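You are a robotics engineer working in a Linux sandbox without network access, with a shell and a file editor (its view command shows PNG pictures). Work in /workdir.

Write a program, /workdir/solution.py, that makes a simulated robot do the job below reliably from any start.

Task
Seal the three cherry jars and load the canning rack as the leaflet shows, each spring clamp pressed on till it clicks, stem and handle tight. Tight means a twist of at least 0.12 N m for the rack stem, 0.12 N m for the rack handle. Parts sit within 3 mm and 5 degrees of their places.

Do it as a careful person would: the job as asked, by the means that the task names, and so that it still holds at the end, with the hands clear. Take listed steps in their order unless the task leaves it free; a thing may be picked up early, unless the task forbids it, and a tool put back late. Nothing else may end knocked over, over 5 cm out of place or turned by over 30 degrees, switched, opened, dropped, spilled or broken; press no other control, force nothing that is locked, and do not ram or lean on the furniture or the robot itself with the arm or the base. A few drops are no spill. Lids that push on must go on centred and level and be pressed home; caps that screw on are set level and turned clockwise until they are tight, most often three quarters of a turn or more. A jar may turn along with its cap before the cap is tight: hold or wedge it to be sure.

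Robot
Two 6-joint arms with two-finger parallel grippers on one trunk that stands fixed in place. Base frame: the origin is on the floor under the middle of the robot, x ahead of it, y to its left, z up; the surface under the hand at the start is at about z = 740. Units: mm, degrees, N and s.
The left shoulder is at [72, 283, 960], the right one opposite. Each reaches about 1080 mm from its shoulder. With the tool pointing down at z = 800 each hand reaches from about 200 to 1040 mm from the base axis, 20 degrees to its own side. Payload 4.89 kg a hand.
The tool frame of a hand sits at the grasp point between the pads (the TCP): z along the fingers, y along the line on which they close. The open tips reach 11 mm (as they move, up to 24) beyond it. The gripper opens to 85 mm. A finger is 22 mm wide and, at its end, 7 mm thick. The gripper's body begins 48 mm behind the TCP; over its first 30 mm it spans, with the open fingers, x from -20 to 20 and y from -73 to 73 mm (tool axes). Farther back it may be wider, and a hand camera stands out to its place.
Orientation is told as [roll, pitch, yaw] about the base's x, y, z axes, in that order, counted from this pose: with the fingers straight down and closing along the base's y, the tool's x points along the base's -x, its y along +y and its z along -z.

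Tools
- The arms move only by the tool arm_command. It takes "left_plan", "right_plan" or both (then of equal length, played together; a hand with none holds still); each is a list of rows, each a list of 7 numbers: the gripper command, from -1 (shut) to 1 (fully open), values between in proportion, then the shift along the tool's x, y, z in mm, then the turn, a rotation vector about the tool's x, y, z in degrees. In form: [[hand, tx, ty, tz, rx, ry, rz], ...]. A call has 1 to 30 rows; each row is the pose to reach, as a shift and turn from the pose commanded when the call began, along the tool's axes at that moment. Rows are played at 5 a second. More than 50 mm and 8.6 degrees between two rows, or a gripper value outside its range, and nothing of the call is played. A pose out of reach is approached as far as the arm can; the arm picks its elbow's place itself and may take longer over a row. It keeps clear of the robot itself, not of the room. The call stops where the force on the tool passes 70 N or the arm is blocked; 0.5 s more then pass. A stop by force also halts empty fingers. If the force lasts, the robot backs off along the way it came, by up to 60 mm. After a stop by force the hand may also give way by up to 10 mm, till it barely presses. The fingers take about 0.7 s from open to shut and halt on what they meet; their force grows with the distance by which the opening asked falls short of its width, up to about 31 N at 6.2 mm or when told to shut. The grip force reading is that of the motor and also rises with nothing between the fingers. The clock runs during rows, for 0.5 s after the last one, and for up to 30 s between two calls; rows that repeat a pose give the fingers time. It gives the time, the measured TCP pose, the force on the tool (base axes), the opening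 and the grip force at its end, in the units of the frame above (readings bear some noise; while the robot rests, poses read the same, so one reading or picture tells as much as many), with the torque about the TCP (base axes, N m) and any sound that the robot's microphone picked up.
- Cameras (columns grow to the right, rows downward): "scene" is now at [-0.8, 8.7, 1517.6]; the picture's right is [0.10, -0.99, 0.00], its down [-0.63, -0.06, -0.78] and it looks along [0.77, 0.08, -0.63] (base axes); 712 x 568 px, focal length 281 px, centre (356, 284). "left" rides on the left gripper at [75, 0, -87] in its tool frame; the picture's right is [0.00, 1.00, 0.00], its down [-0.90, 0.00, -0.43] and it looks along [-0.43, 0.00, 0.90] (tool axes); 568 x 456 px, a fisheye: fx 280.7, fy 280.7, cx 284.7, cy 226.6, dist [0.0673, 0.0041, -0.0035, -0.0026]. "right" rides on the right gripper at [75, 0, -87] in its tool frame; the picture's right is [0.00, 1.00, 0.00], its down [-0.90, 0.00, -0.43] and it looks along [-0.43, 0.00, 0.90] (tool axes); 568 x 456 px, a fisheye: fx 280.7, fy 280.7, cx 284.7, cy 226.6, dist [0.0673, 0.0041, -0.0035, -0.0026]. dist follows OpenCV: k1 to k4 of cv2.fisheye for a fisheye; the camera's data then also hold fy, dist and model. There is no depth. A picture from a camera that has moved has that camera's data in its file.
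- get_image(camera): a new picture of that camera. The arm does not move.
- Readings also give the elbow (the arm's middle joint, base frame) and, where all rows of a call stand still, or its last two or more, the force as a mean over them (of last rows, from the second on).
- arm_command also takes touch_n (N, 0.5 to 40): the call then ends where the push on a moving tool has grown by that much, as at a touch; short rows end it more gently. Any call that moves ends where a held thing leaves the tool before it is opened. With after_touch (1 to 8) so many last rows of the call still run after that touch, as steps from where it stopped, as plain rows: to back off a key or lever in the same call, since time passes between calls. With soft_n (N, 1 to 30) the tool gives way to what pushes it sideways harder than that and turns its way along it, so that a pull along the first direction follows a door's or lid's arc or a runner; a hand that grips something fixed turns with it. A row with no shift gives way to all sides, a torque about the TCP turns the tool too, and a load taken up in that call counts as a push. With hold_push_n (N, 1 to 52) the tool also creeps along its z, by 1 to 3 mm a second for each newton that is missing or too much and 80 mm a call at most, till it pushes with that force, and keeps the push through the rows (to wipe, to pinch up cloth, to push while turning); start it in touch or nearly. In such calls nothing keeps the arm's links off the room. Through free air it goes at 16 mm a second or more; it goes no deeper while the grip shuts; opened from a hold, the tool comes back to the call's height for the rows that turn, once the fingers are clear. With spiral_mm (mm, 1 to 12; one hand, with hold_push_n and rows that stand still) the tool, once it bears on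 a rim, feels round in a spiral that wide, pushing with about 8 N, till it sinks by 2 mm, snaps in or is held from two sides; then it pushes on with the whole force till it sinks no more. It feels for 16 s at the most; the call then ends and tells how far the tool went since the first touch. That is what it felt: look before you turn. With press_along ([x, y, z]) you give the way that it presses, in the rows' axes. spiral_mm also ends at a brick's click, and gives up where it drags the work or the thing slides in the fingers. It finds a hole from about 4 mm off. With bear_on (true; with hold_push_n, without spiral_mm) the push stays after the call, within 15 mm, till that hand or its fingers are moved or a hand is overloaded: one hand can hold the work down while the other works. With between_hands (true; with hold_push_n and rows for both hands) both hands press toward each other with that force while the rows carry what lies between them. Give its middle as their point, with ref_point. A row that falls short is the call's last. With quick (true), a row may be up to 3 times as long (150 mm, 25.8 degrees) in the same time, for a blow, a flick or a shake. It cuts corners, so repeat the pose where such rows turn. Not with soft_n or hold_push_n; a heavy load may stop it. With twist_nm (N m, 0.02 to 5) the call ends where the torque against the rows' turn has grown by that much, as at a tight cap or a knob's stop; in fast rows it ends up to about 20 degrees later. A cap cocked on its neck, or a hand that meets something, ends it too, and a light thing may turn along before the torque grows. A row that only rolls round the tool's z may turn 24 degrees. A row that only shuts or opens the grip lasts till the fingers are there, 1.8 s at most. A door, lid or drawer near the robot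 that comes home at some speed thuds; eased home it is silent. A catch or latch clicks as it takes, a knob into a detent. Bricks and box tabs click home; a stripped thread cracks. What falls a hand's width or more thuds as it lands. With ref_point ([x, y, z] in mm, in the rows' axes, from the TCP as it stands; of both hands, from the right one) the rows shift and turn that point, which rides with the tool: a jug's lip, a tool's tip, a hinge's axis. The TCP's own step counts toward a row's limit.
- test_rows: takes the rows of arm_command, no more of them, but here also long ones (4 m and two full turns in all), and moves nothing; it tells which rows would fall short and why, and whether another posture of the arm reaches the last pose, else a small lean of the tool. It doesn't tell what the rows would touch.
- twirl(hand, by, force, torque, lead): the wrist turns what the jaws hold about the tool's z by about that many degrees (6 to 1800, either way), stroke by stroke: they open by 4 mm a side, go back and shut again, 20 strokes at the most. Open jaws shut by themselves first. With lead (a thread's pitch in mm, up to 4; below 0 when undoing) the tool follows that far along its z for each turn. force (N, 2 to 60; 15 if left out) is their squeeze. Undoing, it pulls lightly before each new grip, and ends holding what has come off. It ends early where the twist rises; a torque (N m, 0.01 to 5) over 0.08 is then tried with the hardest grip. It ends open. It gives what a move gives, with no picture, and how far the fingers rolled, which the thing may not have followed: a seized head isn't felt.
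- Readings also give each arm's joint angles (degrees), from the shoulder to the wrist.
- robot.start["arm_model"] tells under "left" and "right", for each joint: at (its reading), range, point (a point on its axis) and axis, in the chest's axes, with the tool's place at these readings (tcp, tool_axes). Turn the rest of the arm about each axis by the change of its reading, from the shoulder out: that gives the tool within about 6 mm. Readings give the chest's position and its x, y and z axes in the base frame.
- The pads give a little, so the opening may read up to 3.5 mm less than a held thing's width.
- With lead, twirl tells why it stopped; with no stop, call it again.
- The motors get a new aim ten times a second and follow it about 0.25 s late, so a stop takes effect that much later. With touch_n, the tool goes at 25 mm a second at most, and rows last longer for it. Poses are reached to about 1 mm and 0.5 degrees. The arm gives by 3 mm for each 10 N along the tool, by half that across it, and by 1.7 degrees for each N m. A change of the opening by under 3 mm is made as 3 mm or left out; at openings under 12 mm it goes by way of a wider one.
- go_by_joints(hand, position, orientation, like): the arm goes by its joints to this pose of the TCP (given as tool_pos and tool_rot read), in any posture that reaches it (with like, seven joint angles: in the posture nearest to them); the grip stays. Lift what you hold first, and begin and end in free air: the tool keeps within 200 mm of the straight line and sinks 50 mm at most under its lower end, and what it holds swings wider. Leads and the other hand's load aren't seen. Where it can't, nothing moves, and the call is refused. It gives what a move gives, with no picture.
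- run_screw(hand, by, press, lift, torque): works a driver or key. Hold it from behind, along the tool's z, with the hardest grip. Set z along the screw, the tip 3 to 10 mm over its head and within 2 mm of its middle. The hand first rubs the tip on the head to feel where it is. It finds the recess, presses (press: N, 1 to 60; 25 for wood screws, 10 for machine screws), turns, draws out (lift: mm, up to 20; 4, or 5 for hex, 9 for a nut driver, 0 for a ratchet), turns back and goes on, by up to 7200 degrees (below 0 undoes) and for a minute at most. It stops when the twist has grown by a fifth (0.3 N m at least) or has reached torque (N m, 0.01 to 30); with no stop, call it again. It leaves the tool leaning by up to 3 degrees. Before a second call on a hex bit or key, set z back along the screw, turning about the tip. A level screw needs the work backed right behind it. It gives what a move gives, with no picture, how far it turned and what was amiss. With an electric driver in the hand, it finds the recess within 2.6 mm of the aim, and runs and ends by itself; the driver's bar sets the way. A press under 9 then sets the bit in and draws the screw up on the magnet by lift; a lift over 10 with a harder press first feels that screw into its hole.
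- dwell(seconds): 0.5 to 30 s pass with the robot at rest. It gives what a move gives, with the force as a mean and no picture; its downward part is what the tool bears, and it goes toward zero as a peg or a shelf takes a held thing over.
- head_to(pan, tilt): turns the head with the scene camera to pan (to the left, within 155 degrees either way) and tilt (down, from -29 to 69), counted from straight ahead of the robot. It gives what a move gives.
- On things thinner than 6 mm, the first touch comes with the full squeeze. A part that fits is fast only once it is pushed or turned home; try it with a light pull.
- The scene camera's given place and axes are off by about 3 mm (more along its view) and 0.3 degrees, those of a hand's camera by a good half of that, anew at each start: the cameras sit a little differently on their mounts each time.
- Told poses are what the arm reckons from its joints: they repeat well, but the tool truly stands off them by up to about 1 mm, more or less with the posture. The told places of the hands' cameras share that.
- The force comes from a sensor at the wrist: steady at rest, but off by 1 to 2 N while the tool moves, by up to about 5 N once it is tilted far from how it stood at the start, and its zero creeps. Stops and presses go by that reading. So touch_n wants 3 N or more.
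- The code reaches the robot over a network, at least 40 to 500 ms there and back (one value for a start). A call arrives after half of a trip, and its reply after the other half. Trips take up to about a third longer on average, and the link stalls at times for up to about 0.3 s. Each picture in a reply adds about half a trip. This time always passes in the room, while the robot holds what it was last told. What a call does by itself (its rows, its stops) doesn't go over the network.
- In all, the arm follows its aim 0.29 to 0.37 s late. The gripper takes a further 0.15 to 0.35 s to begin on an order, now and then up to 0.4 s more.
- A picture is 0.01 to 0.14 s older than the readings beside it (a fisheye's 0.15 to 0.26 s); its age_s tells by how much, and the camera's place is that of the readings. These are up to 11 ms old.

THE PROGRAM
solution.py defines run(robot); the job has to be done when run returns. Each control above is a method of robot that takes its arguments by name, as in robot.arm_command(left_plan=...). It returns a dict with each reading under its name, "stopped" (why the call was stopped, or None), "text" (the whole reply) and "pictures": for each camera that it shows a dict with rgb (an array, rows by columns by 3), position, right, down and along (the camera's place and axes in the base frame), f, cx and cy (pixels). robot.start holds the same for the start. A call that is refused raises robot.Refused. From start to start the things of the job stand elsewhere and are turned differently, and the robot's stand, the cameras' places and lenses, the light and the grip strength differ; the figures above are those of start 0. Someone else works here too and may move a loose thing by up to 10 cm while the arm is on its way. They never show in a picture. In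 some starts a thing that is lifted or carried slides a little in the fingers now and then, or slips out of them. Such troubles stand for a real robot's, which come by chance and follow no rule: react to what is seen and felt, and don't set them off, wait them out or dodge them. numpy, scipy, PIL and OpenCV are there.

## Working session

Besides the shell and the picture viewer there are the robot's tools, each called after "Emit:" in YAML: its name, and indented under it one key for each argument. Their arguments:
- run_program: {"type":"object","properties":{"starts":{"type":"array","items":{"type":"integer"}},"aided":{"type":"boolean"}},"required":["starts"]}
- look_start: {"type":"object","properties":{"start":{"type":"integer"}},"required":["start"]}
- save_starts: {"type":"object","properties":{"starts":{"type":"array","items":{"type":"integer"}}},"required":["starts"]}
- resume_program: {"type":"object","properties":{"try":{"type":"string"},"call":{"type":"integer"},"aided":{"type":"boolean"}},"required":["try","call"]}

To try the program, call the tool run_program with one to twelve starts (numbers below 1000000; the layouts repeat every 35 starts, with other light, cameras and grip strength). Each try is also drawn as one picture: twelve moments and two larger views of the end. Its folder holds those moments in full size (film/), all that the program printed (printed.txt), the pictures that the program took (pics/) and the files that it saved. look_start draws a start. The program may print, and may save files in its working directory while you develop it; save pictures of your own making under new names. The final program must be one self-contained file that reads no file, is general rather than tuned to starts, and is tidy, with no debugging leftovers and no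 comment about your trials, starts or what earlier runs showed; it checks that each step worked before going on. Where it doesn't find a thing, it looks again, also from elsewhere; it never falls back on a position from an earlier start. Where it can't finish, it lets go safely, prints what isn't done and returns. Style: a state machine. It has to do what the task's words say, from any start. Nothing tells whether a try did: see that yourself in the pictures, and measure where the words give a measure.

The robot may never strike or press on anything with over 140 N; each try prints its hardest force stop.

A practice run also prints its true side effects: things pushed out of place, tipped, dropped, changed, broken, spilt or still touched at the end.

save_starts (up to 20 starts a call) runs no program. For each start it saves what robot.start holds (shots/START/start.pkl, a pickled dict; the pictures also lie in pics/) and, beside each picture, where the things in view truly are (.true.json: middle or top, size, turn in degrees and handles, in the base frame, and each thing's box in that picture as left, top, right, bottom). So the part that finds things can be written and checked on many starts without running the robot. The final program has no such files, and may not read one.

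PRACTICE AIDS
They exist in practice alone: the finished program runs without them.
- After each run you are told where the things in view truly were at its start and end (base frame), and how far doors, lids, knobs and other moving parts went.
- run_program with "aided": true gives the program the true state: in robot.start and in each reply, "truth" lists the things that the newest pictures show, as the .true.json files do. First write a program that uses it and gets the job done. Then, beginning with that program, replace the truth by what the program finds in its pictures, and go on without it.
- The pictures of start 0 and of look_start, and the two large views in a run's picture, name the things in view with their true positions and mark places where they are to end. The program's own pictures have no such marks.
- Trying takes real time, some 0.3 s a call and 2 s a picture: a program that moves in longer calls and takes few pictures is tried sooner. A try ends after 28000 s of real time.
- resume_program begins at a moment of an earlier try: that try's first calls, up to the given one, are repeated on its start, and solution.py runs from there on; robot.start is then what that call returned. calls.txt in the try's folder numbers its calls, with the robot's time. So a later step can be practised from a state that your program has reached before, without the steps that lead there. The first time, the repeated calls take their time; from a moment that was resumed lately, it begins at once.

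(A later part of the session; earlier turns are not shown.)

View /workdir/v/end039b.png

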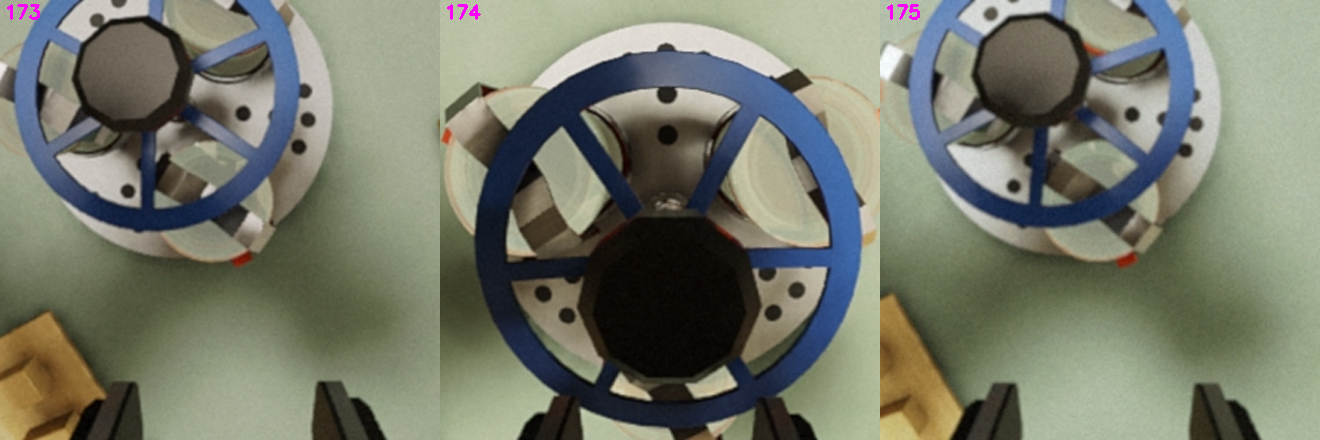

